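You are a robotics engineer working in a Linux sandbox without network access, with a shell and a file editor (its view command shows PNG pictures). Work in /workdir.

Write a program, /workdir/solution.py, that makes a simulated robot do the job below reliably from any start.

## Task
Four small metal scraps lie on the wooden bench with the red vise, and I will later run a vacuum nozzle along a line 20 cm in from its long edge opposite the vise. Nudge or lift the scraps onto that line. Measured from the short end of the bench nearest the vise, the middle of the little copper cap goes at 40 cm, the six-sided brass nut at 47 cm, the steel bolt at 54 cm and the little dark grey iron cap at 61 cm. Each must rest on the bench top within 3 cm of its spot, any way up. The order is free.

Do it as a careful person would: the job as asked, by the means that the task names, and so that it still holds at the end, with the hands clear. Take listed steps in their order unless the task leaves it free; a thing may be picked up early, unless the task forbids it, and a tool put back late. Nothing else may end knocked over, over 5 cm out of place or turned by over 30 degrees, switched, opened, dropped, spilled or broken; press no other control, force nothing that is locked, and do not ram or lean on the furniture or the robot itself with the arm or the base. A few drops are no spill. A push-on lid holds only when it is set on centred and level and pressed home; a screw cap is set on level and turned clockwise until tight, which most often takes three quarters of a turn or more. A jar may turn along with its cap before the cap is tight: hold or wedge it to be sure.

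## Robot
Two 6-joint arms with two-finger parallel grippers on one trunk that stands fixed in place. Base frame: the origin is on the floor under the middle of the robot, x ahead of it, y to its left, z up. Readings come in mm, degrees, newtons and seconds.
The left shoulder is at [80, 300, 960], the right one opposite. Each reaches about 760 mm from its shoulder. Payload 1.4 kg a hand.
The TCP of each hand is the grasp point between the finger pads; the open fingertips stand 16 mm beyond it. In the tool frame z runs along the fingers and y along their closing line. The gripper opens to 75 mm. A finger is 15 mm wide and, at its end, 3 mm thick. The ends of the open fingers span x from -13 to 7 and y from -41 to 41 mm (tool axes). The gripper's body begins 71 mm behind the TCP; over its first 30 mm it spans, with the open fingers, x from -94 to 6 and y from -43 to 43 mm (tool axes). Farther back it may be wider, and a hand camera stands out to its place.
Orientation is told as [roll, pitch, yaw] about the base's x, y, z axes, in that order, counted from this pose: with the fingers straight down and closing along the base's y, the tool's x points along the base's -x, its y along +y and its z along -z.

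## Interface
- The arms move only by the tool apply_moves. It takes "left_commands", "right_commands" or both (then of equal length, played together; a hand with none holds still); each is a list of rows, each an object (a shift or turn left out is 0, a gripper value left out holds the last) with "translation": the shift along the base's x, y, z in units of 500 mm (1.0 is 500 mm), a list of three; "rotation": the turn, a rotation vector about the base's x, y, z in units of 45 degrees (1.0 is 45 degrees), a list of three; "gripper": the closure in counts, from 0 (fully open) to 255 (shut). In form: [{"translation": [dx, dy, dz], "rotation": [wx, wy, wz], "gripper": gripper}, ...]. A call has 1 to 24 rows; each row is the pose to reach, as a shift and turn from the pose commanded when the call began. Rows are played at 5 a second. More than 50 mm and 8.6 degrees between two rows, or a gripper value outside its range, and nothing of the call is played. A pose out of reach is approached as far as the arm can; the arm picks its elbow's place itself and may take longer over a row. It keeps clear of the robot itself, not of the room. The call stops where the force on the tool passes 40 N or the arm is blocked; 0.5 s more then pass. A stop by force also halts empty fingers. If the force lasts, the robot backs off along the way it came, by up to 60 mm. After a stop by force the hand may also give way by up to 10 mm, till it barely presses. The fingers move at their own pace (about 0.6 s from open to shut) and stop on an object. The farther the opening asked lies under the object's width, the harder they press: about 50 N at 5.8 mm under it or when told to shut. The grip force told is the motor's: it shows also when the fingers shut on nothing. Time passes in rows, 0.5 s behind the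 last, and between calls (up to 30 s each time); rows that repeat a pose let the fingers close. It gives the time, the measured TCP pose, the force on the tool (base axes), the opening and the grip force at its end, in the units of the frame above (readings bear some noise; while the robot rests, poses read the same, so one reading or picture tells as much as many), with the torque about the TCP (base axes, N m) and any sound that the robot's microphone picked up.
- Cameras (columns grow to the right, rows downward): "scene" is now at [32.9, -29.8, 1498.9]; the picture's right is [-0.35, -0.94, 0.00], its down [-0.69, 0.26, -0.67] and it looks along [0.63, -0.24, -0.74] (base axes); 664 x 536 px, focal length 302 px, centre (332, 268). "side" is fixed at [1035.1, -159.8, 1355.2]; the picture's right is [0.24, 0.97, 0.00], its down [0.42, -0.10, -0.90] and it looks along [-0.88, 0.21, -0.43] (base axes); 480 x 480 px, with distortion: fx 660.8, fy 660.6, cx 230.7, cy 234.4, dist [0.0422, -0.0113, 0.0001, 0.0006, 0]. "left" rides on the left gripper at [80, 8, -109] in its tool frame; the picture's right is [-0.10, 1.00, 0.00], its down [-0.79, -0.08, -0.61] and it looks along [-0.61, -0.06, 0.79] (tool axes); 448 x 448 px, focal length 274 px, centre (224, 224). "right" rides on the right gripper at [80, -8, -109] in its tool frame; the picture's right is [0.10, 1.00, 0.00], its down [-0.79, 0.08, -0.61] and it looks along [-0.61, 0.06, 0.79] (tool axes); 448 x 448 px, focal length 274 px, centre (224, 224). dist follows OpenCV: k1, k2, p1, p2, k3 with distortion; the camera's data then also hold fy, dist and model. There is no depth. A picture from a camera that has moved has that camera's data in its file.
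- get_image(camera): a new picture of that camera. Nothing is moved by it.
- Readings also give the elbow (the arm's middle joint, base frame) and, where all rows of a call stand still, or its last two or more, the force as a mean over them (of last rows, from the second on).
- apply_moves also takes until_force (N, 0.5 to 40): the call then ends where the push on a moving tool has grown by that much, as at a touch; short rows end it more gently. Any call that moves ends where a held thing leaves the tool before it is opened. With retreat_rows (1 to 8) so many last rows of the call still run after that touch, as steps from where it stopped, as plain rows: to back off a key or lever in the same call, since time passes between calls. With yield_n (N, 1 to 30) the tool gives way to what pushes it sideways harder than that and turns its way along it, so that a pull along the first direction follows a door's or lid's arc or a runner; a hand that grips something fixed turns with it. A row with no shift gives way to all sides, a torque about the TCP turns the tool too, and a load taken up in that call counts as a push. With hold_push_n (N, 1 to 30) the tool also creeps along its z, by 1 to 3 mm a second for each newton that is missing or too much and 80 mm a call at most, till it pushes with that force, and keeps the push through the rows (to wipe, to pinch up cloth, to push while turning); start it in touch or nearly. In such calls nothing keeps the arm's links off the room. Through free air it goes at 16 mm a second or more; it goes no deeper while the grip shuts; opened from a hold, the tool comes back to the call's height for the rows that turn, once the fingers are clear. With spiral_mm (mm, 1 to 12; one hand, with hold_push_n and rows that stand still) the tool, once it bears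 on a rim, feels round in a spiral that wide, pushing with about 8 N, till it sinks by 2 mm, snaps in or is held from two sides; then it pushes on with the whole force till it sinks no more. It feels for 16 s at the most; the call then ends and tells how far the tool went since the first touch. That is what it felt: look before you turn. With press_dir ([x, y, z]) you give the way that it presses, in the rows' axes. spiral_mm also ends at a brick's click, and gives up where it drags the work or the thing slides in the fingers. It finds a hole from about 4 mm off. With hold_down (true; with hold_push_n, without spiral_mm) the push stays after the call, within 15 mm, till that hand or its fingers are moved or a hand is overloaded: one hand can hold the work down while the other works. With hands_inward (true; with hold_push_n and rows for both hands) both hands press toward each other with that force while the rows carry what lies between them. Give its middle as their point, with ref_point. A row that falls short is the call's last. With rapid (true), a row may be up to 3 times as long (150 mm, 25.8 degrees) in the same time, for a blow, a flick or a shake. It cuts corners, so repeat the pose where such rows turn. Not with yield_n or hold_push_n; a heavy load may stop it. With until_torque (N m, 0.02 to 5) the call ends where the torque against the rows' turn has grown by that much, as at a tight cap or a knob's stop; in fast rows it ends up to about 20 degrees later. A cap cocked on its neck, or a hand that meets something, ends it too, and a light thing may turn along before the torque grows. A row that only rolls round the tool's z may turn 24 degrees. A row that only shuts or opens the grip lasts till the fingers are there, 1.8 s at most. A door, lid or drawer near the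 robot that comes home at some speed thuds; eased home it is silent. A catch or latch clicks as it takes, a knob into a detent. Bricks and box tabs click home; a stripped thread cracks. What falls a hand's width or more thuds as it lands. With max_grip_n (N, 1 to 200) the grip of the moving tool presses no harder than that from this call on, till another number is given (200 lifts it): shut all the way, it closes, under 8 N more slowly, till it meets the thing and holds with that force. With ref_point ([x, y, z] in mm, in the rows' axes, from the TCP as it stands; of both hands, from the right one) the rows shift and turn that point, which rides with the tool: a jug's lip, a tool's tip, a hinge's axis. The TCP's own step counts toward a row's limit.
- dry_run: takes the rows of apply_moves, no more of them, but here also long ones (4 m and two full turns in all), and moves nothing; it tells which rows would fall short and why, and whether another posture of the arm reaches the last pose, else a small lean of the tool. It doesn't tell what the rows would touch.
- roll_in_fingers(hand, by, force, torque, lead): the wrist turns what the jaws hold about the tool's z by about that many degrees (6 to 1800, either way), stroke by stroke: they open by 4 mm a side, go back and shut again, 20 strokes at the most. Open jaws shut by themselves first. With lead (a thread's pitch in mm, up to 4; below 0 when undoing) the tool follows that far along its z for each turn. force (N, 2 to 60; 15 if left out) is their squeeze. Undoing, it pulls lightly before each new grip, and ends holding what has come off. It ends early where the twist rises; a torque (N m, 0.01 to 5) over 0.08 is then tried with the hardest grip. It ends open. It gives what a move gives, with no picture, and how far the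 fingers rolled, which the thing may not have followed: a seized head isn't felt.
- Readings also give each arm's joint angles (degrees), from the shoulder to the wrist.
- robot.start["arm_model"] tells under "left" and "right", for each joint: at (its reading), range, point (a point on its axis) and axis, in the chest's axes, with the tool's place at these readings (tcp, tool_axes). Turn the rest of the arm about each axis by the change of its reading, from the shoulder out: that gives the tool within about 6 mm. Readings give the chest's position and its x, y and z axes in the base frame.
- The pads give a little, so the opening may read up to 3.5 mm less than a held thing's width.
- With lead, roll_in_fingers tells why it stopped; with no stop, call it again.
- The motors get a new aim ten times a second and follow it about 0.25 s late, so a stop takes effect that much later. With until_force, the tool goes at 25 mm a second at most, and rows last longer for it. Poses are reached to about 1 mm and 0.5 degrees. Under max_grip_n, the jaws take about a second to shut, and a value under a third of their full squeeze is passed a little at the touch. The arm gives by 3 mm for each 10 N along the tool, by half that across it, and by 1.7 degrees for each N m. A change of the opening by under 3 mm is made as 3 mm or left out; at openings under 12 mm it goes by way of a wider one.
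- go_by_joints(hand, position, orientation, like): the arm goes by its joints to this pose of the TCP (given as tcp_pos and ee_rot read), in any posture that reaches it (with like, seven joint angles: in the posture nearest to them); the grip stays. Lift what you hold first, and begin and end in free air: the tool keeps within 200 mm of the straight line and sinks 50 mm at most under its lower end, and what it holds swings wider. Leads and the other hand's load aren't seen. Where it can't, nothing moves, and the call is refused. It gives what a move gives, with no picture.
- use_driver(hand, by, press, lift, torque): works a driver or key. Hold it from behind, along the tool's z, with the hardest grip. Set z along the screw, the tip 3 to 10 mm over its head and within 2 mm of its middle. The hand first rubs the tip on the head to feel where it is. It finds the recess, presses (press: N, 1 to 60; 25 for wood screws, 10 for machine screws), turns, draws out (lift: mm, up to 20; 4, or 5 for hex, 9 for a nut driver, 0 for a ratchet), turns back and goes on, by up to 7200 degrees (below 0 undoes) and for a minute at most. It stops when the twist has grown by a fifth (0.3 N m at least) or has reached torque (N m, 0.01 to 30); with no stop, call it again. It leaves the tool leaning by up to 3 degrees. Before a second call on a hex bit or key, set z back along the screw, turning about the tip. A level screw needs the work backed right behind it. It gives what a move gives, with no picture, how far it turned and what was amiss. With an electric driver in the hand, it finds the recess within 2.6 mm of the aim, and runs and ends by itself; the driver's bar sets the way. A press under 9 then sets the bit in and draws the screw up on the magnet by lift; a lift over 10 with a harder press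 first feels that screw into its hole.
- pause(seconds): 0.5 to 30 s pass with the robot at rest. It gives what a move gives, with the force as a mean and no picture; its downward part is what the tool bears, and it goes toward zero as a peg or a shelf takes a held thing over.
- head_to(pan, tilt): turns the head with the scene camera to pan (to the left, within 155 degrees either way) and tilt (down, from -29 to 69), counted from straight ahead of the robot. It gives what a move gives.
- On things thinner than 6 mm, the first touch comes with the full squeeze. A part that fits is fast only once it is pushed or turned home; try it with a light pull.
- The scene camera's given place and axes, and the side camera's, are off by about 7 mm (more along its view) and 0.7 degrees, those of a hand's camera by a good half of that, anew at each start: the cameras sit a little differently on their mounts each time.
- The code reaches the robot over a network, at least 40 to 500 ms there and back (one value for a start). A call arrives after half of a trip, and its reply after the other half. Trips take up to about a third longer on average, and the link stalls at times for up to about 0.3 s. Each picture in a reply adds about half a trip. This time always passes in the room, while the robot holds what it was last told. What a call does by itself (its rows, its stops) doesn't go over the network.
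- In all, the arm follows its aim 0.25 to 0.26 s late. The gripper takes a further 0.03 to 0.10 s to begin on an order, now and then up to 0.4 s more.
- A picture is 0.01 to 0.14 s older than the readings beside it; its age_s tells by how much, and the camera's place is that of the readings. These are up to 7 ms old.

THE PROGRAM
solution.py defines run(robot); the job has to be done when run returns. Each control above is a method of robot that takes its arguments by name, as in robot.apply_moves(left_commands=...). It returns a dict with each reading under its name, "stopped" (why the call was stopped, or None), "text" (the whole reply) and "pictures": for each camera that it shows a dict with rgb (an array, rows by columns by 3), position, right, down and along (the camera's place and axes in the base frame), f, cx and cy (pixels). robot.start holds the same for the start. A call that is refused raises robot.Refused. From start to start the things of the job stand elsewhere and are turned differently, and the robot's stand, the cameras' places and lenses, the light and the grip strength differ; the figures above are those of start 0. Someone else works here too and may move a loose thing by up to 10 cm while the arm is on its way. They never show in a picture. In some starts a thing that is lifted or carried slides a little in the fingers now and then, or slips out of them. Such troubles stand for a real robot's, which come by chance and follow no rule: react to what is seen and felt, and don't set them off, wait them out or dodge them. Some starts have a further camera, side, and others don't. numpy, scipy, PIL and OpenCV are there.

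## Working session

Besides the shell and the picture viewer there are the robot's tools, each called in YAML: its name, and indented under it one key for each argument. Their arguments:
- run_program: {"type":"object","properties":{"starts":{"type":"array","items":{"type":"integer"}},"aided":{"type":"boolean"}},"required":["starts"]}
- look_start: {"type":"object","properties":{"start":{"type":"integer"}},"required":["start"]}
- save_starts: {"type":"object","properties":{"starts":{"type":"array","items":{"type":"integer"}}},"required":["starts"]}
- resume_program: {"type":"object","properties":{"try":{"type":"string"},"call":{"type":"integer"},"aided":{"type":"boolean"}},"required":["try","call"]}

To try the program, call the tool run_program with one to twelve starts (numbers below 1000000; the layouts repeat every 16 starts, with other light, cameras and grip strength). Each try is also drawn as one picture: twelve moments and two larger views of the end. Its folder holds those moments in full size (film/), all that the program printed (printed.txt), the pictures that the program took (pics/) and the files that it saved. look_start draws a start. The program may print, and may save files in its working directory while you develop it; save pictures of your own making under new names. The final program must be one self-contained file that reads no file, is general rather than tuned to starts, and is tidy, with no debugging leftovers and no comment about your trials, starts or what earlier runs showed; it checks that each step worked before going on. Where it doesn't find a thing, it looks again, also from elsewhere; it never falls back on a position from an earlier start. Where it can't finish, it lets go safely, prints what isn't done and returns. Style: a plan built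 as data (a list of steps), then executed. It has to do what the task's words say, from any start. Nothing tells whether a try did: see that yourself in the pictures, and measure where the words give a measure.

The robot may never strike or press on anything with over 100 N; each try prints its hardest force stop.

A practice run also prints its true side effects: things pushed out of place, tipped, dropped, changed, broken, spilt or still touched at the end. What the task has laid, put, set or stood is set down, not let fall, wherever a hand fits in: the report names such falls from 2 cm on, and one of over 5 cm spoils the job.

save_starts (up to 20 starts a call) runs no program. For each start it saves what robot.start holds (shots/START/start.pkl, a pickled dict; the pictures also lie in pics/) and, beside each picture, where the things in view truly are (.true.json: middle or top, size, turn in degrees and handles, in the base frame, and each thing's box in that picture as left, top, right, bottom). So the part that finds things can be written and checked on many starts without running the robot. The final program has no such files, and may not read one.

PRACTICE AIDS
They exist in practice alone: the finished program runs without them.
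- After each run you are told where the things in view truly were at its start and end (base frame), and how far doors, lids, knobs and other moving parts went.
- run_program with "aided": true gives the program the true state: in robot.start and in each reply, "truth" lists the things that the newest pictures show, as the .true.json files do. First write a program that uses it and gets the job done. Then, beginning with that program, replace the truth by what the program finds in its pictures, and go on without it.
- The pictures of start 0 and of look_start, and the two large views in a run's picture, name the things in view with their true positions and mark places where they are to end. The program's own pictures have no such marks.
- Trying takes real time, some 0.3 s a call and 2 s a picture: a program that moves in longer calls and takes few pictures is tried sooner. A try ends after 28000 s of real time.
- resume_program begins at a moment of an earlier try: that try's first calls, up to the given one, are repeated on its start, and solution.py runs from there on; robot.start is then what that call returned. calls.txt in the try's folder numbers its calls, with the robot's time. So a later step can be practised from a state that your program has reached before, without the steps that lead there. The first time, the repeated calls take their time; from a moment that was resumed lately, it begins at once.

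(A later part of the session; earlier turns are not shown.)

```bash
cd /workdir; d=$(ls -d runs/* | tail -1); cut -c1-400 $d/printed.txt | grep -v "^right_\|^chest" | sed -n '80,105p'
```

```text
  p [560. 150. 930.] -> [558.8, 152.0, 934.8] [0.1, -40.7, -10.4] [-5.6, 2.8, -1.6] 51.0 None 96.1
  p [560. 150. 930.] -> [558.8, 152.0, 934.8] [0.1, -40.7, -10.4] [-5.5, 2.5, -1.4] 51.0 None 97.3
go [560. 150. 926.] -> [560.0, 151.8, 932.6] [0.2, -40.5, -10.4] [-1.7, 0.3, 0.5] 51.0 None 99.4
go [560. 150. 922.] -> [561.0, 151.3, 931.0] [0.1, -40.6, -10.4] [-2.5, 1.3, 0.4] 51.0 None 101.5
go [560. 150. 920.] -> [560.6, 151.5, 927.9] [0.1, -40.6, -10.4] [-1.0, 1.1, 0.7] 51.0 None 103.6
go [560. 150. 918.] -> [560.5, 151.6, 926.1] [0.1, -40.7, -10.4] [1.1, 1.8, 1.3] 51.0 None 105.8
go [560. 150. 916.] -> [560.5, 151.5, 924.8] [0.1, -40.7, -10.4] [-1.0, 0.3, 1.0] 51.0 None 107.9
go [560. 150. 914.] -> [561.3, 151.1, 923.7] [0.1, -40.8, -10.4] [-0.2, 0.9, 2.2] 51.0 None 110.0
go [560. 150. 912.] -> [561.1, 151.2, 922.3] [0.1, -40.9, -10.4] [0.5, 0.1, 3.1] 51.0 None 112.1
go [560. 150. 960.] -> [559.3, 152.1, 952.2] [0.4, -39.2, -10.5] [0.3, 0.4, -3.3] 51.0 None 113.4
go [800. 150. 960.] -> [649.7, 150.0, 964.9] [0.4, -40.0, -10.1] [-3.2, 0.8, 0.4] 51.0 None 114.8
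time_s: 114.8
left_tcp_pos: [649.7, 150.0, 964.9]
left_ee_rot: [0.4, -40.0, -10.1]
left_contact_force: [-3.2, 0.8, 0.4]
left_moment: [0.01, -0.02, 0.06]
left_width: 51.0
left_grip_force: 0.1
left_joint angles: [15.0, 63.6, 0.0, 16.8, 59.7, 93.5, 3.7]
left_elbow: [308.1, 234.1, 1077.0]
left hand out of reach, approached as far as the arm can: row 3 (row 3: the arm is stretched; short by 12.0 mm and 0.0 degrees)
left joints allow a turn about the tool's z of: [120.0, -110.0]
head pan, tilt: [-20.7, 47.9]
{'stopped': None, 'text': 'left hand would fall short: row 1 (row 1: the arm is stretched; short by 150.0 mm and 0.0 degrees; no clear posture reaches the last pose from here)', 'left hand would fall short': 'row 1 (row 1: the arm is stretched; short by 150.0 mm and 0.0 degrees; no clear posture reaches the last pose from here)', 'truth': [{'name': 'copper end cap', 'centre': [364.0, -187.0, 908.0
```

```bash
cd /workdir; cat > solution.py <<'E'
import numpy as np, pickle, time
from scipy.spatial.transform import Rotation as Rot
D=np.diag([-1.,1,-1])
def ori(yaw,tilt): return Rot.from_euler('ZY',[yaw,-tilt],degrees=True).as_matrix()@D
class R:
    def __init__(s,robot):
        s.r=robot; s.st=robot.start; s.log=[]; s.cmd={h:s.pose(h) for h in ('left','right')}
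    def pose(s,h): return np.array(s.st[h+'_tcp_pos']), Rot.from_euler('xyz',s.st[h+'_ee_rot'],degrees=True).as_matrix()@D
    def show(s,h,t): print(t,np.round(s.cmd[h][0],1),'->',s.st[h+'_tcp_pos'],s.st[h+'_ee_rot'],s.st[h+'_contact_force'],s.st[h+'_width'],str(s.st['stopped'])[:18],s.st['time_s'])
    def go(s,h,p,Rm=None,grip=None,step=40,hold=0,**kw):
        p0,R0=s.cmd[h]; d=np.array(p)-p0
        w=np.zeros(3) if Rm is None else Rot.from_matrix(Rm@R0.T).as_rotvec(degrees=True)
        n=min(24-hold,int(max(np.linalg.norm(d)/step,np.linalg.norm(w)/7,2))+1)
        rows=[{'translation':list(d*min(1,(i+1)/n)/500),'rotation':list(w*min(1,(i+1)/n)/45),**({} if grip is None else {'gripper':grip})} for i in range(n+hold)]
        s.st=s.r.apply_moves(**{h+'_commands':rows},**kw)
        s.cmd[h]=(np.array(p,float),R0 if Rm is None else Rm)
        s.show(h,'go')
    def pic(s,c,tag):
        o=s.r.get_image(camera=c); s.log.append((tag,c,o['pictures'][c],{h:s.pose(h) for h in ('left','right')}))
def run(robot):
    r=R(robot)
    for h in ('left','right'):
        p,_=r.pose(h); r.go(h,p+[0,0,130])
    r.go('right',[200,-450,1030],ori(-40,0))
    h='left'
    for yaw,tilt,g in ((-90,0,0),(-90,0,255),(0,0,0),(0,0,255),(0,0,100)):
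        r.go(h,[480,100,1000],ori(yaw,tilt+(10 if yaw==0 else 0)),grip=g,hold=4); r.pic('side',(yaw,g)); r.pic('left',(yaw,g))
    pickle.dump(r.log,open('log.pkl','wb'))
E
```

```text
(no output)
```

run_program:
  starts: [0]
  aided: true

```text
start 0: the program ran to its end; ended at 22 s after 18 calls; force stops 0; side effects: none; picture: runs/004_start0/film.png
truly, at the start (base frame, mm): copper end cap middle [364.0, -187.0, 908.0], turned 150.0 degrees; island bench top top [825.0, 450.0, 900.0], turned 90.0 degrees; flare nut middle [369.0, -137.0, 909.0], turned -32.0 degrees; ten millimeter bolt middle [400.0, 52.0, 908.0], turned 120.0 degrees; iron end cap middle [469.0, 114.0, 908.0], turned -127.0 degrees; oil measuring jug middle [535.0, -302.0, 965.0], turned 130.0 degrees; greasy sprocket middle [600.0, 300.0, 910.0], turned 90.0 degrees; greasy pulley middle [650.0, 460.0, 916.0], turned 90.0 degrees
truly, at the end (base frame, mm): copper end cap middle [364.0, -187.0, 908.0], turned 150.0 degrees; flare nut middle [369.0, -137.0, 909.0], turned -32.0 degrees; ten millimeter bolt middle [400.0, 52.0, 908.0], turned 120.0 degrees; iron end cap middle [469.0, 114.0, 908.0], turned -127.0 degrees; greasy sprocket middle [600.0, 300.0, 910.0], turned 90.0 degrees; oil measuring jug middle [535.0, -302.0, 965.0], turned 130.0 degrees; greasy pulley middle [650.0, 460.0, 916.0], turned 90.0 degrees
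go [ 305.2  299.6 1014.6] -> [306.2, 299.9, 1012.8] [-0.5, 0.5, 0.0] [-4.5, 1.2, -4.2] 75.0 None 1.4
go [ 305.8 -299.9 1014.1] -> [304.9, -299.5, 1009.6] [-0.4, 0.4, 0.6] [-1.0, 0.4, -3.3] 75.0 None 3.0
go [ 200. -450. 1030.] -> [198.1, -449.6, 1029.5] [-0.2, -0.3, -40.2] [-1.3, 2.8, -1.7] 75.0 None 4.8
go [ 480.  100. 1000.] -> [392.9, 199.9, 1006.8] [-0.1, -0.7, -45.0] [-3.6, 2.2, -2.1] 75.0 None 7.2
go [ 480.  100. 1000.] -> [392.1, 200.7, 1006.9] [-0.2, -0.5, -45.2] [-2.2, -0.1, -0.6] 0.0 None 10.3
go [ 480.  100. 1000.] -> [392.8, 197.9, 1004.2] [-7.0, -7.0, 44.6] [2.9, -1.4, 0.7] 75.0 None 14.9
go [ 480.  100. 1000.] -> [392.8, 198.7, 1004.0] [-6.9, -7.1, 44.7] [1.8, -1.0, 1.3] 0.0 None 18.0
go [ 480.  100. 1000.] -> [391.9, 199.8, 1004.2] [-6.7, -6.9, 45.0] [0.8, -0.9, -0.9] 45.4 None 21.7
```

```bash
cd /workdir; cat > v1.py <<'E'
import pickle,cv2,numpy as np,glob
d=sorted(glob.glob('runs/*'))[-1]
L=pickle.load(open(d+'/log.pkl','rb'))
def proj(p,X):
    v=X-p['position']; return np.stack([v@p['right']/(v@p['along'])*p['f']+p['cx'],v@p['down']/(v@p['along'])*p['f']+p['cy']],-1)
ims=[]
for tag,c,p,po in L:
    if c!='side' or tag[1]==100: continue
    t,R=po['left']; im=(255*(p['rgb'][:,:,::-1]/255.)**0.6).astype(np.uint8)
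    u=proj(p,t+R@[-20,0,-80]).astype(int); k=2
    M=np.array([[k,0,220-k*u[0]],[0,k,300-k*u[1]]],float); im=cv2.warpAffine(im,M,(450,600),flags=cv2.INTER_CUBIC)
    for z in range(-200,21,20):
        for a in range(-120,121,20):
            X=t+R@(np.array([a,0,z]) if tag[0] else np.array([-44 if z<-30 else 0,a,z])); q=M@np.r_[proj(p,X),1]
            cv2.circle(im,tuple(q.astype(int)),3 if a==0 and z==0 else 1,(0,0,255) if a%100==0 or z%100==0 else (0,255,0),-1)
    ims.append(im)
cv2.imwrite('z.png',np.hstack(ims))
E
python3 v1.py
```

```text
(no output)
```

View /workdir/z.png

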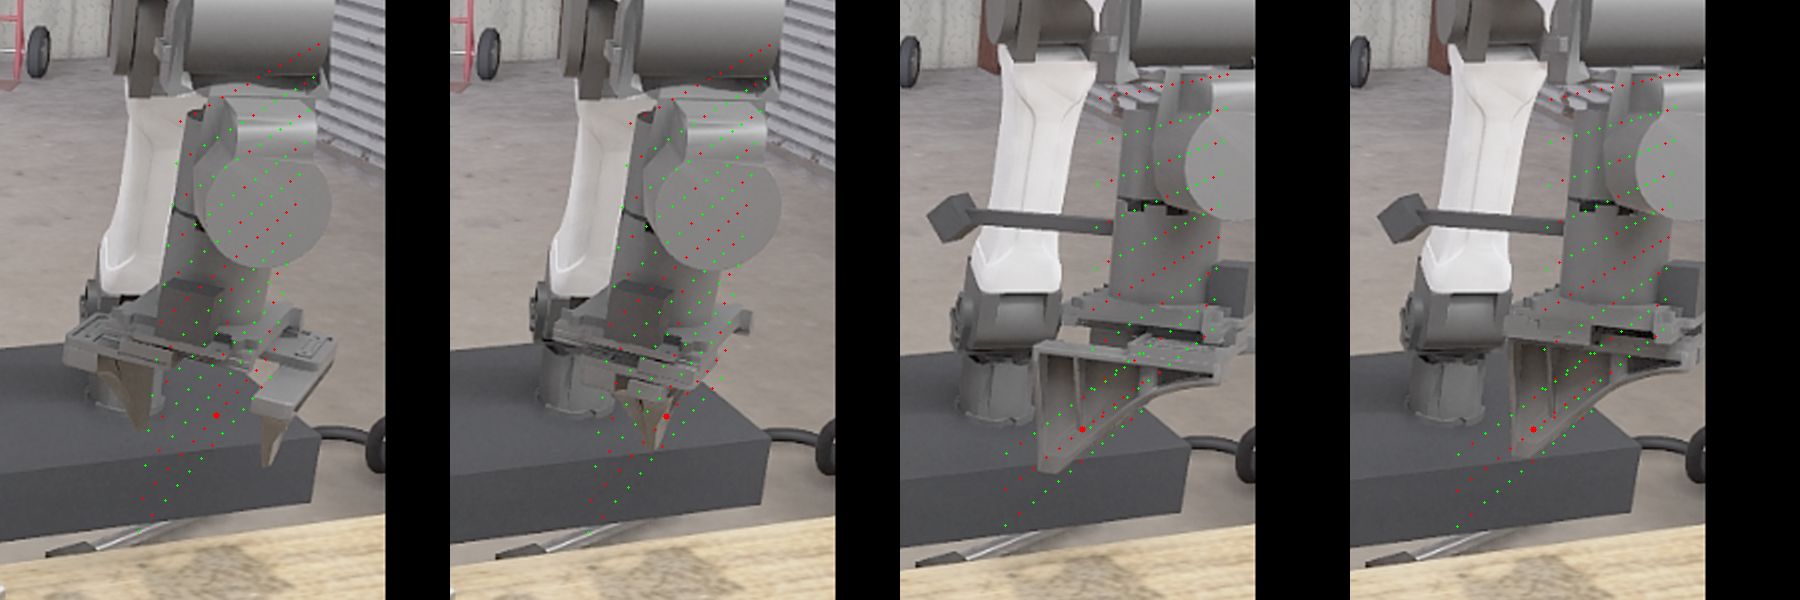

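```bash
cd /workdir; cat > v2.py <<'E'
import pickle,cv2,numpy as np,glob
L=pickle.load(open('runs/004_start0/log.pkl','rb'))
def proj(p,X):
    v=X-p['position']; return np.stack([v@p['right']/(v@p['along'])*p['f']+p['cx'],v@p['down']/(v@p['along'])*p['f']+p['cy']],-1)
ims=[]
for tag,c,p,po in L:
    if c!='left' or tag[0]!=0: continue
    t,R=po['left']; im=(255*(p['rgb'][:,:,::-1]/255.)**0.6).astype(np.uint8)
    Y,Z=np.meshgrid(np.arange(-80,80,1/3),np.arange(-110,30,1/3))
    U=proj(p,t+np.stack([0*Y+6.5,Y,Z],-1)@R.T).astype(np.float32)
    o=cv2.remap(im,U[...,0],U[...,1],cv2.INTER_CUBIC)
    for y in range(-80,80,10):
        for z in range(-110,30,10): cv2.circle(o,(3*(y+80),3*(z+110)),2 if y==0 or z==0 else 1,(0,0,255) if y%50==0 or z%50==0 else (0,255,0),-1)
    ims.append(o)
cv2.imwrite('z.png',np.hstack(ims))
E
python3 v2.py
```

```text
(no output)
```

View /workdir/z.png

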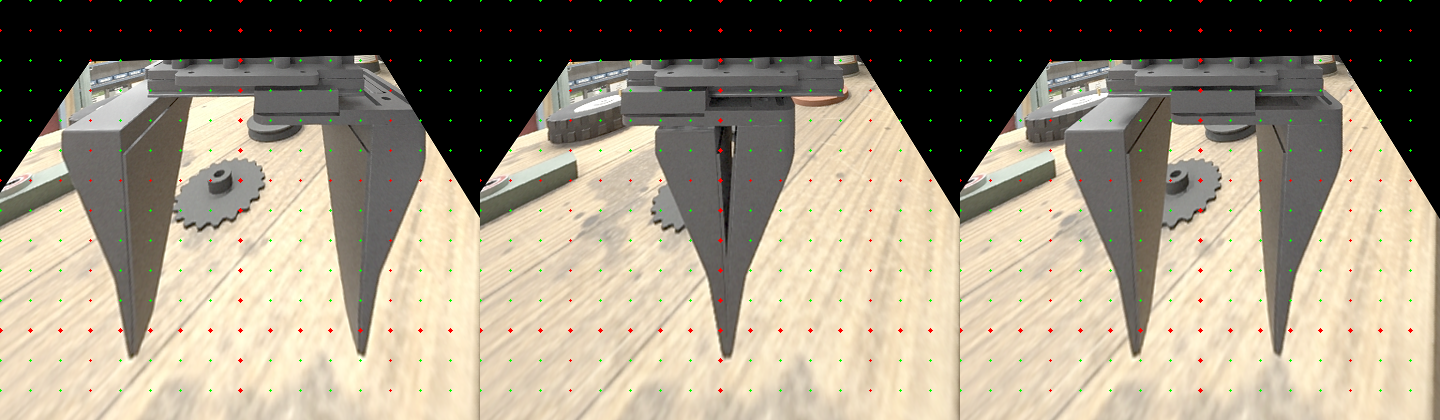

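```bash
cd /workdir; df -h . | tail -1; du -sh runs/*; cat > core_motion.py <<'E'
"""Line up four metal scraps on the bench with the red vise.

Lengths are in mm and angles in degrees, in the robot's base frame unless noted.
"""
from dataclasses import dataclass

import cv2
import numpy as np
from scipy import ndimage
from scipy.optimize import least_squares
from scipy.spatial import cKDTree
from scipy.spatial.transform import Rotation

# The job: how far from the vise's end of the bench each scrap belongs.
COPPER, NUT, BOLT, IRON = "copper cap", "brass nut", "steel bolt", "iron cap"
SPOT_FROM_END = {COPPER: 400.0, NUT: 470.0, BOLT: 540.0, IRON: 610.0}
LINE_FROM_EDGE = 200.0
ALLOWED_MISS = 30.0
GOOD_MISS = 15.0

# The scraps' rough build.
CAP_RADIUS, CAP_HEIGHT = 10.5, 16.0
BOLT_LENGTH, BOLT_RADIUS = 52.0, 6.0

# The robot.
SIDES = {"left": 1.0, "right": -1.0}
FINGERS_DOWN = np.diag([-1.0, 1.0, -1.0])
FULL_OPENING = 75.0
TIP = np.array([7.0, 0.0, 16.0])      # the fingers' lowest corner, tool axes
PINCH = np.array([0.5, 0.0, 4.0])     # where a scrap sits best between them
FINGER_OUTLINE = [                    # tool z, least tool x, thickness
    (16, 0, 2.5), (0, -8, 4.5), (-12, -16, 6.5), (-32, -30, 15), (-52, -55, 23), (-71, -90, 23)]
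LEAST_ELBOW = 22.0
UP = np.array([0.0, 0.0, 1.0])

# The way of working.
WIDE, NARROW, FOLDED = 46.0, 36.0, 14.0
GRIP_N = 25.0
HOVER = 55.0
MOST_ROUNDS = 24


class Setback(Exception):
    """A step didn't work; the robot has to look again and plan anew."""


# ---------------------------------------------------------------- poses

def attitude(yaw, tilt):
    """Tool axes for fingers that close level and lean toward `yaw` by `tilt`."""
    angles = np.stack(np.broadcast_arrays(yaw, -np.asarray(tilt)), -1)
    return Rotation.from_euler("ZY", angles, degrees=True).as_matrix() @ FINGERS_DOWN


def turn_between(axes_from, axes_to):
    return Rotation.from_matrix(axes_to @ np.swapaxes(axes_from, -1, -2)).as_rotvec(degrees=True)


def heading(angle):
    return np.array([np.cos(np.radians(angle)), np.sin(np.radians(angle))])


def bearing(vector):
    return np.degrees(np.arctan2(vector[..., 1], vector[..., 0]))


def distance(a, b):
    return np.linalg.norm(np.subtract(a, b), axis=-1)


@dataclass
class Pose:
    """Place and axes of a tool; both may be stacks of many poses."""
    pos: np.ndarray
    axes: np.ndarray

    def raised(self, height):
        return Pose(self.pos + height * UP, self.axes)

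    def carry(self, points):
        """Points given in tool axes, in the base frame."""
        return self.pos[..., None, :] + points @ np.swapaxes(self.axes, -1, -2)

    def way_to(self, other, step=15.0, step_turn=5.0):
        """Evenly spaced poses on the straight way to `other`, without the first."""
        turn = turn_between(self.axes, other.axes)
        count = int(max(distance(self.pos, other.pos) / step, np.linalg.norm(turn) / step_turn)) + 1
        share = np.arange(1, count + 1)[:, None] / count
        return Pose(self.pos + share * (other.pos - self.pos),
                    Rotation.from_rotvec(share * turn, degrees=True).as_matrix() @ self.axes)


def pinch_pose(xy, yaw, tilt, bench_z):
    """The pose with the fingertips on the bench and a scrap at `xy` between them."""
    axes = attitude(yaw, tilt)
    pos = np.append(xy, 0.0) - axes @ PINCH
    pos[..., 2] = bench_z - (axes @ TIP)[..., 2]
    return Pose(pos, axes)


def finger_points(opening, side):
    """Points on the outside of one finger, in tool axes."""
    depths, backs, thicknesses = np.array(FINGER_OUTLINE[::-1], float).T
    points = []
    for z in np.linspace(depths[0], depths[-1], 12):
        back, thickness = np.interp(z, depths, backs), np.interp(z, depths, thicknesses)
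        for x in np.linspace(back, TIP[0], 2 + int((TIP[0] - back) / 18)):
            points += [(x, side * (opening / 2 + y), z) for y in (0.0, thickness)]
    return np.array(points)


def hand_balls(opening):
    """Balls (middles in tool axes, radii) that stand in for a hand with its wrist and camera."""
    balls = [(*point, 1.0) for side in (-1, 1) for point in finger_points(opening, side)]
    balls += [(x, y, -86, 18) for x in (-79, -44, -9) for y in (-28, 0, 28)]
    balls += [(-44, 0, z, 42) for z in (-125, -160, -200, -240)]
    balls += [(x, 0, -118, 10) for x in (10, 30, 50)] + [(80, y, -114, 16) for y in (-8, 8)]
    balls = np.array(balls, float)
    return balls[:, :3], balls[:, 3]


# ---------------------------------------------------------------- the arms

class Arm:
    """One arm: what it can reach, and moves checked against its readings."""

    def __init__(self, robot, name):
        self.robot, self.name, self.side = robot, name, SIDES[name]
        self.readings = robot.start
        model = robot.start["arm_model"][name]
        chest, chest_axes = np.array(robot.start["chest position"]), np.array(robot.start["chest axes"])
        used = [i for i, axis in enumerate(model["axis"]) if np.any(axis)]
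        self.rest_angles = np.array(model["at"])[used]
        self.limits = np.array(model["range"])[used] + [3.0, -3.0]
        self.limits[2, 0] = LEAST_ELBOW
        self.pivots = chest + np.array(model["point"])[used] @ chest_axes
        self.hinges = np.array(model["axis"])[used] @ chest_axes
        self.rest = Pose(chest + np.array(model["tcp"]) @ chest_axes, (np.array(model["tool_axes"]) @ chest_axes).T)
        self.parking = Pose(np.array([200.0, self.side * 440.0, self.rest.pos[2] + 150.0]),
                            attitude(self.side * 35.0, 10.0))

    @property
    def pose(self):
        turn = Rotation.from_euler("xyz", self.readings[self.name + "_ee_rot"], degrees=True)
        return Pose(np.array(self.readings[self.name + "_tcp_pos"]), turn.as_matrix() @ FINGERS_DOWN)

    @property
    def opening(self):
        return self.readings[self.name + "_width"]

    def outward(self, xy):
        """The yaw in which the arm points when it reaches for `xy`."""
        return bearing(xy - self.pivots[0, :2])

    def reaches(self, poses):
        """Which of a stack of poses the arm can take, by damped Newton steps on its joints."""
        lever = 200.0
        angles = np.tile(self.rest_angles, (len(poses.pos), 1))
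        for _ in range(30):
            axes, shift, pivots, hinges = np.eye(3)[None], np.zeros((len(angles), 3)), [], []
            for pivot, hinge, change in zip(self.pivots, self.hinges, (angles - self.rest_angles).T):
                pivots.append(axes @ pivot + shift)
                hinges.append(axes @ hinge + 0 * shift)
                axes = axes @ Rotation.from_rotvec(change[:, None] * hinge, degrees=True).as_matrix()
                shift = pivots[-1] - axes @ pivot
            pos = axes @ self.rest.pos + shift
            error = np.hstack([poses.pos - pos, lever * np.radians(turn_between(axes @ self.rest.axes, poses.axes))])
            slope = np.stack([np.hstack([np.cross(h, pos - p), lever * h]) for p, h in zip(pivots, hinges)], 1)
            step = np.linalg.solve(slope @ slope.transpose(0, 2, 1) + 25 * np.eye(6), slope @ error[..., None])
            angles = np.clip(angles + np.clip(np.degrees(step[..., 0]), -15, 15), *self.limits.T)
        return np.linalg.norm(error, axis=1) < 0.5

    def play(self, rows, **options):
        self.readings = self.robot.apply_moves(**{self.name + "_commands": rows}, **options)
        if self.readings["stopped"]:
            raise Setback(f"the {self.name} hand {self.readings['stopped']}")

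    def move(self, goal, speed=150.0, **options):
        """Go straight to a pose. Friction in the joints leaves the hand some mm off."""
        start = self.pose
        way = start.way_to(goal, speed / 5, 7.0)
        shifts, turns = way.pos - start.pos, turn_between(start.axes, way.axes)
        done_shift = done_turn = np.zeros(3)
        for first in range(0, len(shifts), 24):
            part = slice(first, first + 24)
            back = Rotation.from_rotvec(done_turn, degrees=True).inv()
            steps = (Rotation.from_rotvec(turns[part], degrees=True) * back).as_rotvec(degrees=True)
            self.play([{"translation": list(shift / 500), "rotation": list(turn / 45)}
                       for shift, turn in zip(shifts[part] - done_shift, steps)], **options)
            done_shift, done_turn = shifts[part][-1], turns[part][-1]

    def settle(self, goal, slack=1.2, tries=6, **options):
        """Go to a pose and make up for what friction leaves of the way."""
        for _ in range(tries):
            self.move(goal, **options)
            if distance(self.pose.pos, goal.pos) < slack:
                break

    def set_opening(self, opening, **options):
        self.play([{"gripper": 255 * (1 - opening / FULL_OPENING)}] * 4, **options)
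E
cat > dev_collect.py <<'E'

import pickle
def run(robot):
    arms={h:Arm(robot,h) for h in SIDES}; log=[]
    def pic(c,tag):
        o=robot.get_image(camera=c); p=dict(o['pictures'][c]); p['rgb']=cv2.imencode('.png',p['rgb'])[1]
        a=arms.get(c); log.append(dict(tag=tag,cam=c,pic=p,truth=o['truth'],pos=a and a.pose.pos,axes=a and a.pose.axes,opening=a and a.opening)); return o
    for a in arms.values():
        a.move(Pose(a.pose.pos+150*UP,attitude(0,10))); a.set_opening(FOLDED); a.move(a.parking)
    robot.head_to(pan=-5,tilt=48)
    T={t['name']:t for t in pic('scene','scene')['truth']}
    for a in arms.values():
        s=a.side; z=a.rest.pos[2]
        for (x,y,dz,yaw,tilt) in ((300,440,220,-10,22),(330,170,240,-15,28),(380,10,200,50,20),(400,120,160,-55,20)):
            P=Pose(np.array([x,s*y,z+dz]),attitude(s*yaw,tilt))
            print(a.name,'reach',a.reaches(a.pose.way_to(P)).all()); a.move(P); pic(a.name,'survey'); print(np.round(a.pose.pos-P.pos,1))
        a.set_opening(WIDE)
        for n in (('copper end cap','flare nut') if s<0 else ('ten millimeter bolt','iron end cap')):
            c=np.array(T[n]['centre'][:2]); yaw=a.outward(c)+(-25 if n[0] in 'ct' else 0)
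            for tilt in range(int(np.random.default_rng(int(c[0])).choice([20,30,40])),56,5):
                P=pinch_pose(c,yaw,tilt,900)
                if a.reaches(Pose(P.raised(HOVER).pos[None],P.axes[None]))[0]: break
            hi=Pose(np.r_[(P.pos[:2]*.8+.2*a.pivots[0,:2])+[0,30*(s<0)],1020],P.axes)
            a.move(hi); a.move(P.raised(HOVER)); pic(a.name,n); a.move(P.raised(28)); pic(a.name,n); a.move(hi)
        a.move(Pose(np.array([280,s*200,z+170]),attitude(0,15))); a.set_opening(FOLDED); a.move(a.parking)
    pic('scene','scene2')
    pickle.dump(log,open('log.pkl','wb'))
E
cat core_motion.py dev_collect.py > solution.py
python3 - <<'E'
import pickle,time,numpy as np
from solution import *
class Rb: start=pickle.load(open('shots/0/start.pkl','rb'))
a=Arm(Rb,'left')
Y,T=np.meshgrid(np.arange(-90,91,10.),np.arange(10,53,3.))
t=time.time(); xy=np.array([650,20.]); P=pinch_pose(xy,a.outward(xy)+Y.ravel(),T.ravel(),900); r=a.reaches(P); print(time.time()-t); print(r.reshape(Y.shape)[-4:].astype(int),T[-4:,0])
print(a.reaches(P.raised(55)).reshape(Y.shape)[-4:].astype(int))
print(a.reaches(a.rest.way_to(a.parking)))
E
```

```text
/dev/vda        252G  1.5G   80G   2% /
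25M	runs/002_start0
6.0M	runs/003_start0
15M	runs/004_start0
0.037590980529785156
[[0 0 0 0 0 0 0 0 0 0 0 0 0 0 0 0 0 0 0]
 [0 0 0 0 0 0 0 0 1 1 1 0 0 0 0 0 0 0 0]
 [0 0 0 0 0 0 0 1 1 1 1 1 0 0 0 0 0 0 0]
 [0 0 0 0 0 0 1 1 1 1 1 1 1 0 0 0 0 0 0]] [43. 46. 49. 52.]
[[0 0 0 0 0 0 0 0 0 0 0 0 0 0 0 0 0 0 0]
 [0 0 0 0 0 0 0 0 0 0 0 0 0 0 0 0 0 0 0]
 [0 0 0 0 0 0 0 0 0 0 0 0 0 0 0 0 0 0 0]
 [0 0 0 0 0 0 0 0 1 1 1 0 0 0 0 0 0 0 0]]
[ True  True  True  True  True  True  True  True  True  True  True  True
  True  True  True  True]
```

```bash
cd /workdir; sed -i 's/a.move(P.raised(HOVER)); pic/a.move(Pose(P.pos+np.r_[-15*heading(yaw),50],P.axes)); pic/; s/Pose(P.raised(HOVER).pos\[None\],P.axes\[None\])/Pose(P.raised(28).pos[None],P.axes[None])/' dev_collect.py; cat core_motion.py dev_collect.py > solution.py
```

```text
(no output)
```

run_program:
  starts: [1,10]
  aided: true

```text
start 1: the program ran to its end; ended at 87 s after 57 calls; force stops 0; side effects: none; picture: runs/005_start1/film.png
truly, at the start (base frame, mm): copper end cap middle [544.0, -229.0, 908.0], turned -49.0 degrees; island bench top top [875.0, 400.0, 900.0], turned 90.0 degrees; flare nut middle [504.0, -118.0, 909.0], turned 126.0 degrees; ten millimeter bolt middle [619.0, 62.0, 908.0], turned 120.0 degrees; iron end cap middle [524.0, 184.0, 908.0], turned -109.0 degrees; oil measuring jug middle [585.0, -352.0, 965.0], turned 130.0 degrees; greasy sprocket middle [650.0, 250.0, 910.0], turned 90.0 degrees; greasy pulley middle [700.0, 410.0, 916.0], turned 90.0 degrees
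truly, at the end (base frame, mm): copper end cap middle [544.0, -229.0, 908.0], turned -49.0 degrees; island bench top top [875.0, 400.0, 900.0], turned 90.0 degrees; flare nut middle [504.0, -118.0, 909.0], turned 126.0 degrees; ten millimeter bolt middle [619.0, 62.0, 908.0], turned 120.0 degrees; iron end cap middle [524.0, 184.0, 908.0], turned -109.0 degrees; oil measuring jug middle [585.0, -352.0, 965.0], turned 130.0 degrees
truly, parts that move: idler arm bearing slides from 0 (shut) to 10 (open) mm: 0 at the start, 0 to 0 on the way, 0 at the end
left reach False
[-7.6  2.7 -6.1]
left reach False
[-2.4 -2.1  1.5]
left reach False
[-30.4 101.8  24.4]
left reach True
[-1.4  0.4  1.4]
right reach False
[-2.2  1.5 -4.5]
right reach False
[ 0.  -1.1  4.1]
right reach False
[ -33.5 -105.2   28.8]
right reach True
[ 0.8  0.8 -0.5]

start 10: the program ran to its end; ended at 78 s after 57 calls; force stops 0; side effects: none; picture: runs/005_start10/film.png
truly, at the start (base frame, mm): copper end cap middle [613.0, -110.0, 908.0], turned 77.0 degrees; island bench top top [925.0, 500.0, 900.0], turned 90.0 degrees; flare nut middle [573.0, 36.0, 909.0], turned 141.0 degrees; ten millimeter bolt middle [664.0, 180.0, 908.0], turned 120.0 degrees; iron end cap middle [683.0, 256.0, 908.0], turned 74.0 degrees; oil measuring jug middle [635.0, -252.0, 965.0], turned 130.0 degrees; greasy sprocket middle [700.0, 350.0, 910.0], turned 90.0 degrees; greasy pulley middle [750.0, 510.0, 916.0], turned 90.0 degrees
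truly, at the end (base frame, mm): copper end cap middle [613.0, -110.0, 908.0], turned 77.0 degrees; island bench top top [925.0, 500.0, 900.0], turned 90.0 degrees; flare nut middle [573.0, 36.0, 909.0], turned 141.0 degrees; ten millimeter bolt middle [664.0, 180.0, 908.0], turned 120.0 degrees; iron end cap middle [683.0, 256.0, 908.0], turned 74.0 degrees
truly, parts that move: idler arm bearing slides from 0 (shut) to 10 (open) mm: 0 at the start, 0 to 0 on the way, 0 at the end
left reach False
[-22.   -2.2 -17.3]
left reach False
[-0.6  0.1 -1.6]
left reach False
[-33.6 110.   25.6]
left reach True
[-1.4  0.9  0.7]
right reach False
[-11.   -0.2  -7.4]
right reach False
[2.6 3.5 3.7]
right reach False
[ -31.1 -104.4   27.9]
right reach True
[-1.7  2.6 -3.1]
```

```bash
cd /workdir; cat > lg.py <<'E'
import pickle,cv2,numpy as np,glob
def load(d):
    L=pickle.load(open(d+'/log.pkl','rb'))
    for e in L: e['pic']['rgb']=cv2.imdecode(e['pic']['rgb'],1)
    return L
def sheet(ims,cols,fn='z.png',k=1):
    h=max(i.shape[0] for i in ims); w=max(i.shape[1] for i in ims); rows=-(-len(ims)//cols)
    o=np.zeros((rows*h,cols*w,3),np.uint8)
    for n,i in enumerate(ims):
        if i.ndim==2: i=np.dstack([i]*3)
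        o[n//cols*h:n//cols*h+i.shape[0],n%cols*w:n%cols*w+i.shape[1]]=i
    if k!=1: o=cv2.resize(o,None,fx=k,fy=k,interpolation=cv2.INTER_AREA if k<1 else cv2.INTER_CUBIC)
    cv2.imwrite(fn,o[:,:,::-1])
E
python3 -c "
from lg import *
L=load('runs/005_start1')
sheet([e['pic']['rgb'][:340] for e in L if e['tag']=='survey'],4,k=.9)
import numpy as np
for e in L:
  if e['tag']=='survey': print(e['cam'],e['pos'])
"
```

```text
left [ 292.4  442.7 1097.8]
left [ 327.6  167.9 1125.4]
left [ 349.6  111.8 1108.3]
left [ 398.6  120.4 1045.3]
right [ 297.8 -438.5 1099.6]
right [ 330.  -171.1 1128.2]
right [ 346.5 -115.2 1112.9]
right [ 400.8 -119.2 1043.6]
```

View /workdir/z.png

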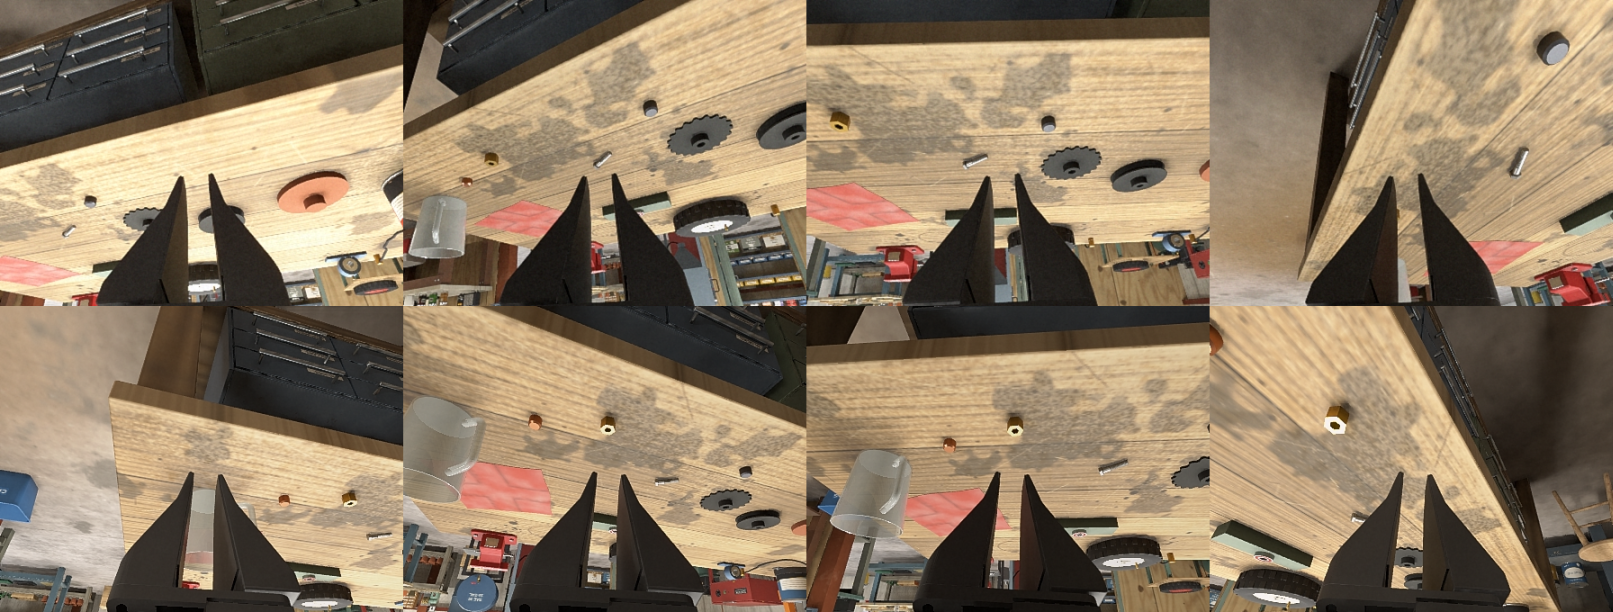

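```bash
cd /workdir; cat > core_view.py <<'E'


# ---------------------------------------------------------------- cameras

class View:
    """A picture and its camera. `mounts` holds each camera's estimated mounting error."""

    def __init__(self, camera, picture, mounts, hand=None, opening=None):
        self.camera, self.mounts = camera, mounts
        self.rgb = np.asarray(picture["rgb"])
        self.told_pos = np.array(picture["position"], float)
        told_axes = np.array([picture[key] for key in ("right", "down", "along")], float).T
        self.told_axes = Rotation.from_matrix(told_axes).as_matrix()
        self.focal, self.middle = picture["f"], np.array([picture["cx"], picture["cy"]]) - 0.5
        self.hand, self.opening = hand, opening

    @property
    def pos(self):
        return self.told_pos + self.told_axes @ self.mounts[self.camera][:3]

    @property
    def axes(self):
        return self.told_axes @ Rotation.from_rotvec(self.mounts[self.camera][3:], degrees=True).as_matrix()

    def pixels(self, points):
        local = (points - self.pos) @ self.axes
        return self.middle + self.focal * local[..., :2] / np.maximum(local[..., 2:], 1e-3)

    def ground(self, pixels, z):
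        """Where the rays through pixels meet the level z; far away for rays that never do."""
        slopes = (pixels - self.middle) / self.focal
        rays = np.concatenate([slopes, np.ones_like(slopes[..., :1])], -1) @ self.axes.T
        pos = self.pos
        return pos[:2] + rays[..., :2] * (z - pos[2]) / np.minimum(rays[..., 2:], -1e-3)

    def sample(self, image, points):
        """The values of an image of this view at a 2-D array of points; 0 outside of it."""
        pixels = np.clip(self.pixels(points), -1e4, 1e4).astype(np.float32)
        return cv2.remap(image, pixels[..., 0], pixels[..., 1], cv2.INTER_LINEAR)

    def open_sight(self):
        """1 where the picture isn't covered by the camera's own hand."""
        sight = np.ones(self.rgb.shape[:2], np.uint8)
        if self.hand is not None:
            body = np.array([(x, y, z) for x in (-94, 6) for y in (-60, 60) for z in (-64, -85)], float)
            for part in (finger_points(self.opening, -1), finger_points(self.opening, 1), body):
                outline = cv2.convexHull(self.pixels(self.hand.carry(part)).astype(np.int32))
                cv2.fillConvexPoly(sight, outline, 0)
        return cv2.erode(sight, np.ones((21, 21), np.uint8))


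class Chart:
    """A level grid over the robot's workplace, for pictures as seen from straight above."""

    def __init__(self, cell):
        self.cell, self.origin = cell, np.array([200.0, -750.0])
        self.xy = self.origin + cell * np.stack(np.indices((int(750 / cell), int(1400 / cell))), -1)

    def at(self, z):
        return np.dstack([self.xy, np.full(self.xy.shape[:2], z)])

    def grain(self, view, z):
        """The surface's pattern at level z, free of lighting, and where it is seen well."""
        points = self.at(z)
        seen = view.sample(view.open_sight(), points) > 0
        seen &= view.pos[2] - z > 0.25 * distance(points, view.pos)
        grey = cv2.GaussianBlur(np.log(view.rgb.mean(2, dtype=np.float32) + 20), (0, 0), 0.7)
        grey, weight = view.sample(grey, points) * seen, seen.astype(np.float32)
        fine, coarse = (cv2.GaussianBlur(grey, (0, 0), s) / (cv2.GaussianBlur(weight, (0, 0), s) + 1e-6)
                        for s in (1.0, 4.0))
        return np.clip(fine - coarse, -0.08, 0.08) * seen, seen


def rough_bench_height(views, levels):
    """The level at which the pictures of each hand show the same pattern."""
    chart = Chart(5.0)

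    def agreement(z):
        grains = [chart.grain(view, z)[0] for view in views]
        return sum(np.sum(grains[i] * grains[k]) for i, k in combinations(range(len(views)), 2)
                   if views[i].camera == views[k].camera)
    return max(levels, key=agreement)


def match_grain(views, bench_z, search):
    """Patches of the bench top that two views share: (view, pixels, view, pixels, weights)."""
    chart, half = Chart(2.0), 12
    margin = int(search / chart.cell)
    grains = [chart.grain(view, bench_z) for view in views]
    matches = []
    for i, k in combinations(range(len(views)), 2):
        (first, first_seen), (second, second_seen) = grains[i], grains[k]
        shared = ndimage.minimum_filter(first_seen & second_seen, 2 * half + 1)
        border, found = half + margin, []
        for row, col in border + 16 * np.argwhere(shared[border:-border:16, border:-border:16]):
            patch = first[row - half:row + half + 1, col - half:col + half + 1]
            fit = cv2.matchTemplate(second[row - border:row + border + 1, col - border:col + border + 1],
                                    patch, cv2.TM_CCOEFF_NORMED)
            r, c = np.unravel_index(fit.argmax(), fit.shape)
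            if fit[r, c] < 0.6 or not (0 < r < 2 * margin and 0 < c < 2 * margin):
                continue
            peak = fit[r - 1:r + 2, c - 1:c + 2].astype(float)
            twist = (peak[0, 2] + peak[2, 0] - peak[0, 0] - peak[2, 2]) / 4
            sharpness = np.array([[2 * peak[1, 1] - peak[0, 1] - peak[2, 1], twist],
                                  [twist, 2 * peak[1, 1] - peak[1, 0] - peak[1, 2]]])
            if np.linalg.eigvalsh(sharpness)[0] < 0.02:
                continue
            rest = np.linalg.solve(sharpness, [peak[2, 1] - peak[0, 1], peak[1, 2] - peak[1, 0]]) / 2
            place = chart.xy[row, col]
            found.append([[*place, bench_z], [*(place + chart.cell * (rest + [r - margin, c - margin])), bench_z]])
        if found:
            found = np.array(found)
            matches.append((views[i], views[i].pixels(found[:, 0]), views[k], views[k].pixels(found[:, 1])))
    return matches


def calibrate(views, mounts, bench_z):
    """Adjust the cameras' mounts and the bench's height till all views agree on the top."""
    usual_error = np.ravel([[7.0] * 3 + [0.7] * 3 if camera == "scene" else [4.0] * 3 + [0.4] * 3
                            for camera in mounts])

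    def gaps(values, matches):
        mounts.update(zip(mounts, values[1:].reshape(-1, 6)))
        return np.concatenate([a.ground(at_a, values[0]) - b.ground(at_b, values[0]) for a, at_a, b, at_b in matches])

    values = np.concatenate([[bench_z], *mounts.values()])
    for search, blur in ((40, 5.0), (12, 1.5), (6, 0.7)):
        matches = match_grain(views, values[0], search)
        if not matches:
            raise Setback("the pictures of the bench don't fit together")
        values = least_squares(lambda v: np.append(gaps(v, matches) / blur, v[1:] / usual_error),
                               values, loss="cauchy", x_scale=np.append(5.0, usual_error)).x
    misfit = distance(gaps(values, matches), 0)
    print(len(misfit), np.median(misfit), (misfit<1).mean())
    return values[0]
E
sed -i 's/^from dataclasses import dataclass/from dataclasses import dataclass\nfrom itertools import combinations/' core_motion.py
cat core_motion.py core_view.py > sol.py
cat > t_cal.py <<'E'
from lg import *; from sol import *; import sys,time
np.set_printoptions(precision=2,suppress=True,linewidth=200)
def views(L,m): return [View(e['cam'],e['pic'],m,None if e['pos'] is None else Pose(e['pos'],e['axes']),e['opening']) for e in L]
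if __name__=='__main__':
  for d in sys.argv[1:]:
    L=load(d)
    for tags in (('scene','survey'),None):
        m={c:np.zeros(6) for c in ('scene','left','right')}
        V=views([e for e in L if (e['tag'] in tags if tags else e['tag']!='scene2')],m)
        t=time.time(); z=rough_bench_height([v for v in V if v.camera!='scene'],np.arange(735,1000,10.)) if tags else 900
        z2=calibrate(V,m,z); print(d,z,round(z2,2),round(time.time()-t,1),*m.values())
E
python3 t_cal.py runs/005_start1 runs/005_start10
python3 - <<'E'
import pickle,time,numpy as np
from sol import *
class Rb: start=pickle.load(open('shots/0/start.pkl','rb'))
a=Arm(Rb,'left')
for seq in ([(290,470,210,-10,35),(330,170,235,-20,35),(400,50,190,-55,38),(370,120,180,20,38)],[(290,470,200,-10,33),(330,170,225,-15,33),(400,50,185,25,42),(390,80,185,-60,35)]):
  p=a.parking
  for x,y,dz,yaw,tilt in seq:
    P=Pose(np.array([x,y,885.+dz]),attitude(yaw,tilt)); print(a.reaches(p.way_to(P)).astype(int)); p=P
  print(a.reaches(p.way_to(a.parking)).astype(int))
E
```

```text
1849 1.5433305327254763 0.319091400757166
runs/005_start1 895.0 900.77 6.3 [-17.13  -1.31  24.13  -2.08   0.48  -1.53] [-4.77 -9.07  6.02 -1.3  -0.1   2.52] [ 6.96  5.17  5.8   0.97 -0.6  -0.18]
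2636 2.2915215941126306 0.19271623672230653
runs/005_start1 900 893.12 9.0 [-9.11 22.99 24.72 -0.49  0.03 -1.24] [-11.17 -17.75   4.28  -1.87   0.54   2.98] [13.5  -7.12  5.37  0.05 -1.62 -0.56]
489 2.662006853558093 0.1390593047034765
runs/005_start10 905.0 757.82 7.3 [-9.05 -6.39 48.2  -6.38 -0.75 -4.46] [  -3.32 -123.86   75.16    0.57    2.51   -1.86] [  -6.92 -116.11   66.13    0.07    1.3    -0.26]
606 2.1811728023307353 0.20462046204620463
runs/005_start10 900 918.1 5.9 [  8.54 -36.68  -5.19  -1.74  -0.73   0.8 ] [-0.97 19.13 -7.66 -2.68 -2.53 -0.14] [  0.9   17.75 -10.53  -0.79   0.54   2.6 ]
[1 1 1 1 1 1 1 1 1 1 1]
[1 1 1 1 1 1 1 1 1 1 1 1 1 1 1 1 1 1 1 1 1]
[1 1 1 1 1 1 1 1 1 1]
[1 1 1 1 1 1 1 1 1 1 1 1 1 1 1 1]
[1 1 1 1 1 1 1 1 1 1 1 1 1 1 1 1 1 1 1 1 1 1 1 1 1]
[1 1 1 1 1 1 1 1 1 1 1]
[1 1 1 1 1 1 1 1 1 1 1 1 1 1 1 1 1 1 1 1 1]
[1 1 1 1 1 1 1 1 1 1]
[1 1 1 1 1 1 1 1 1 1 1 1 1 1 1 1 1 1]
[1 1 1 1 1 1 1 1 1 1 1 1 1 1 1 1 1 1 1 1 1 1 1 1 1 1 1 1]
```

```bash
cd /workdir; cat > v3.py <<'E'
from t_cal import *
L=load('runs/005_start10'); m={c:np.zeros(6) for c in ('scene','left','right')}
V=views([e for e in L if e['tag'] in('scene','survey')],m); ch=Chart(2.)
ims=[]
for i in (0,2,4,6):
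    g,s=ch.grain(V[i],900); ims+= [V[i].sample(V[i].rgb,ch.at(900))[100:320,100:600],(128+g*1500).astype(np.uint8)[100:320,100:600]]
sheet(ims,2,k=1.3)
for a,pa,b,pb in match_grain(V,900,30):
    g=a.ground(pa,900)-b.ground(pb,900); md=np.median(g,0); print(V.index(a),V.index(b),len(g),md,np.median(abs(g-md),0))
E
python3 v3.py
```

```text
0 1 46 [ 19.03 -11.38] [6.22 4.93]
0 2 40 [ 18.1 -24.9] [5.15 1.08]
0 3 44 [ 13.85 -28.17] [7.   0.46]
0 4 22 [  8.83 -23.58] [3.67 2.03]
0 5 8 [15.07  1.88] [12.93 12.8 ]
0 6 76 [3.21 8.15] [7.7 3.2]
0 7 122 [-4.81 10.12] [11.75  3.05]
0 8 47 [5.95 6.98] [8.52 3.65]
1 2 37 [  1.55 -18.26] [2.88 2.17]
1 3 49 [ -1.97 -15.22] [8.52 3.55]
1 4 57 [ -2.43 -11.22] [4.66 3.13]
1 5 2 [-5.51  3.94] [ 8.62 19.99]
1 6 2 [12.7  -9.41] [0.73 0.73]
1 7 3 [13.84 -9.26] [8.08 8.03]
2 3 142 [-9.15  0.24] [3.23 3.67]
2 4 21 [-10.83   7.93] [0.88 0.65]
2 5 3 [19.36 -4.1 ] [0.04 3.77]
2 6 6 [10.13 -8.46] [ 9.26 12.17]
2 7 3 [-11.23 -20.3 ] [10.19  7.23]
3 4 31 [-3.95  4.  ] [1.12 2.91]
3 5 4 [23.83  1.23] [ 2.21 13.12]
3 6 6 [15.88 -3.99] [4.18 4.3 ]
3 8 1 [-4.39  0.83] [0. 0.]
4 6 1 [25.17 22.49] [0. 0.]
4 7 2 [-4.26 -7.73] [2.15 5.72]
4 8 2 [ -7.93 -13.46] [10.08 13.6 ]
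5 6 5 [-28.35  -2.32] [0.47 2.7 ]
5 7 2 [  8.52 -15.53] [13.35  0.17]
5 8 3 [-12.45 -14.11] [1.82 9.96]
6 7 106 [-5.87 -5.39] [0.97 6.3 ]
6 8 17 [-10.79  -7.44] [0.56 0.16]
7 8 28 [-6.31 -2.1 ] [0.57 1.84]
```

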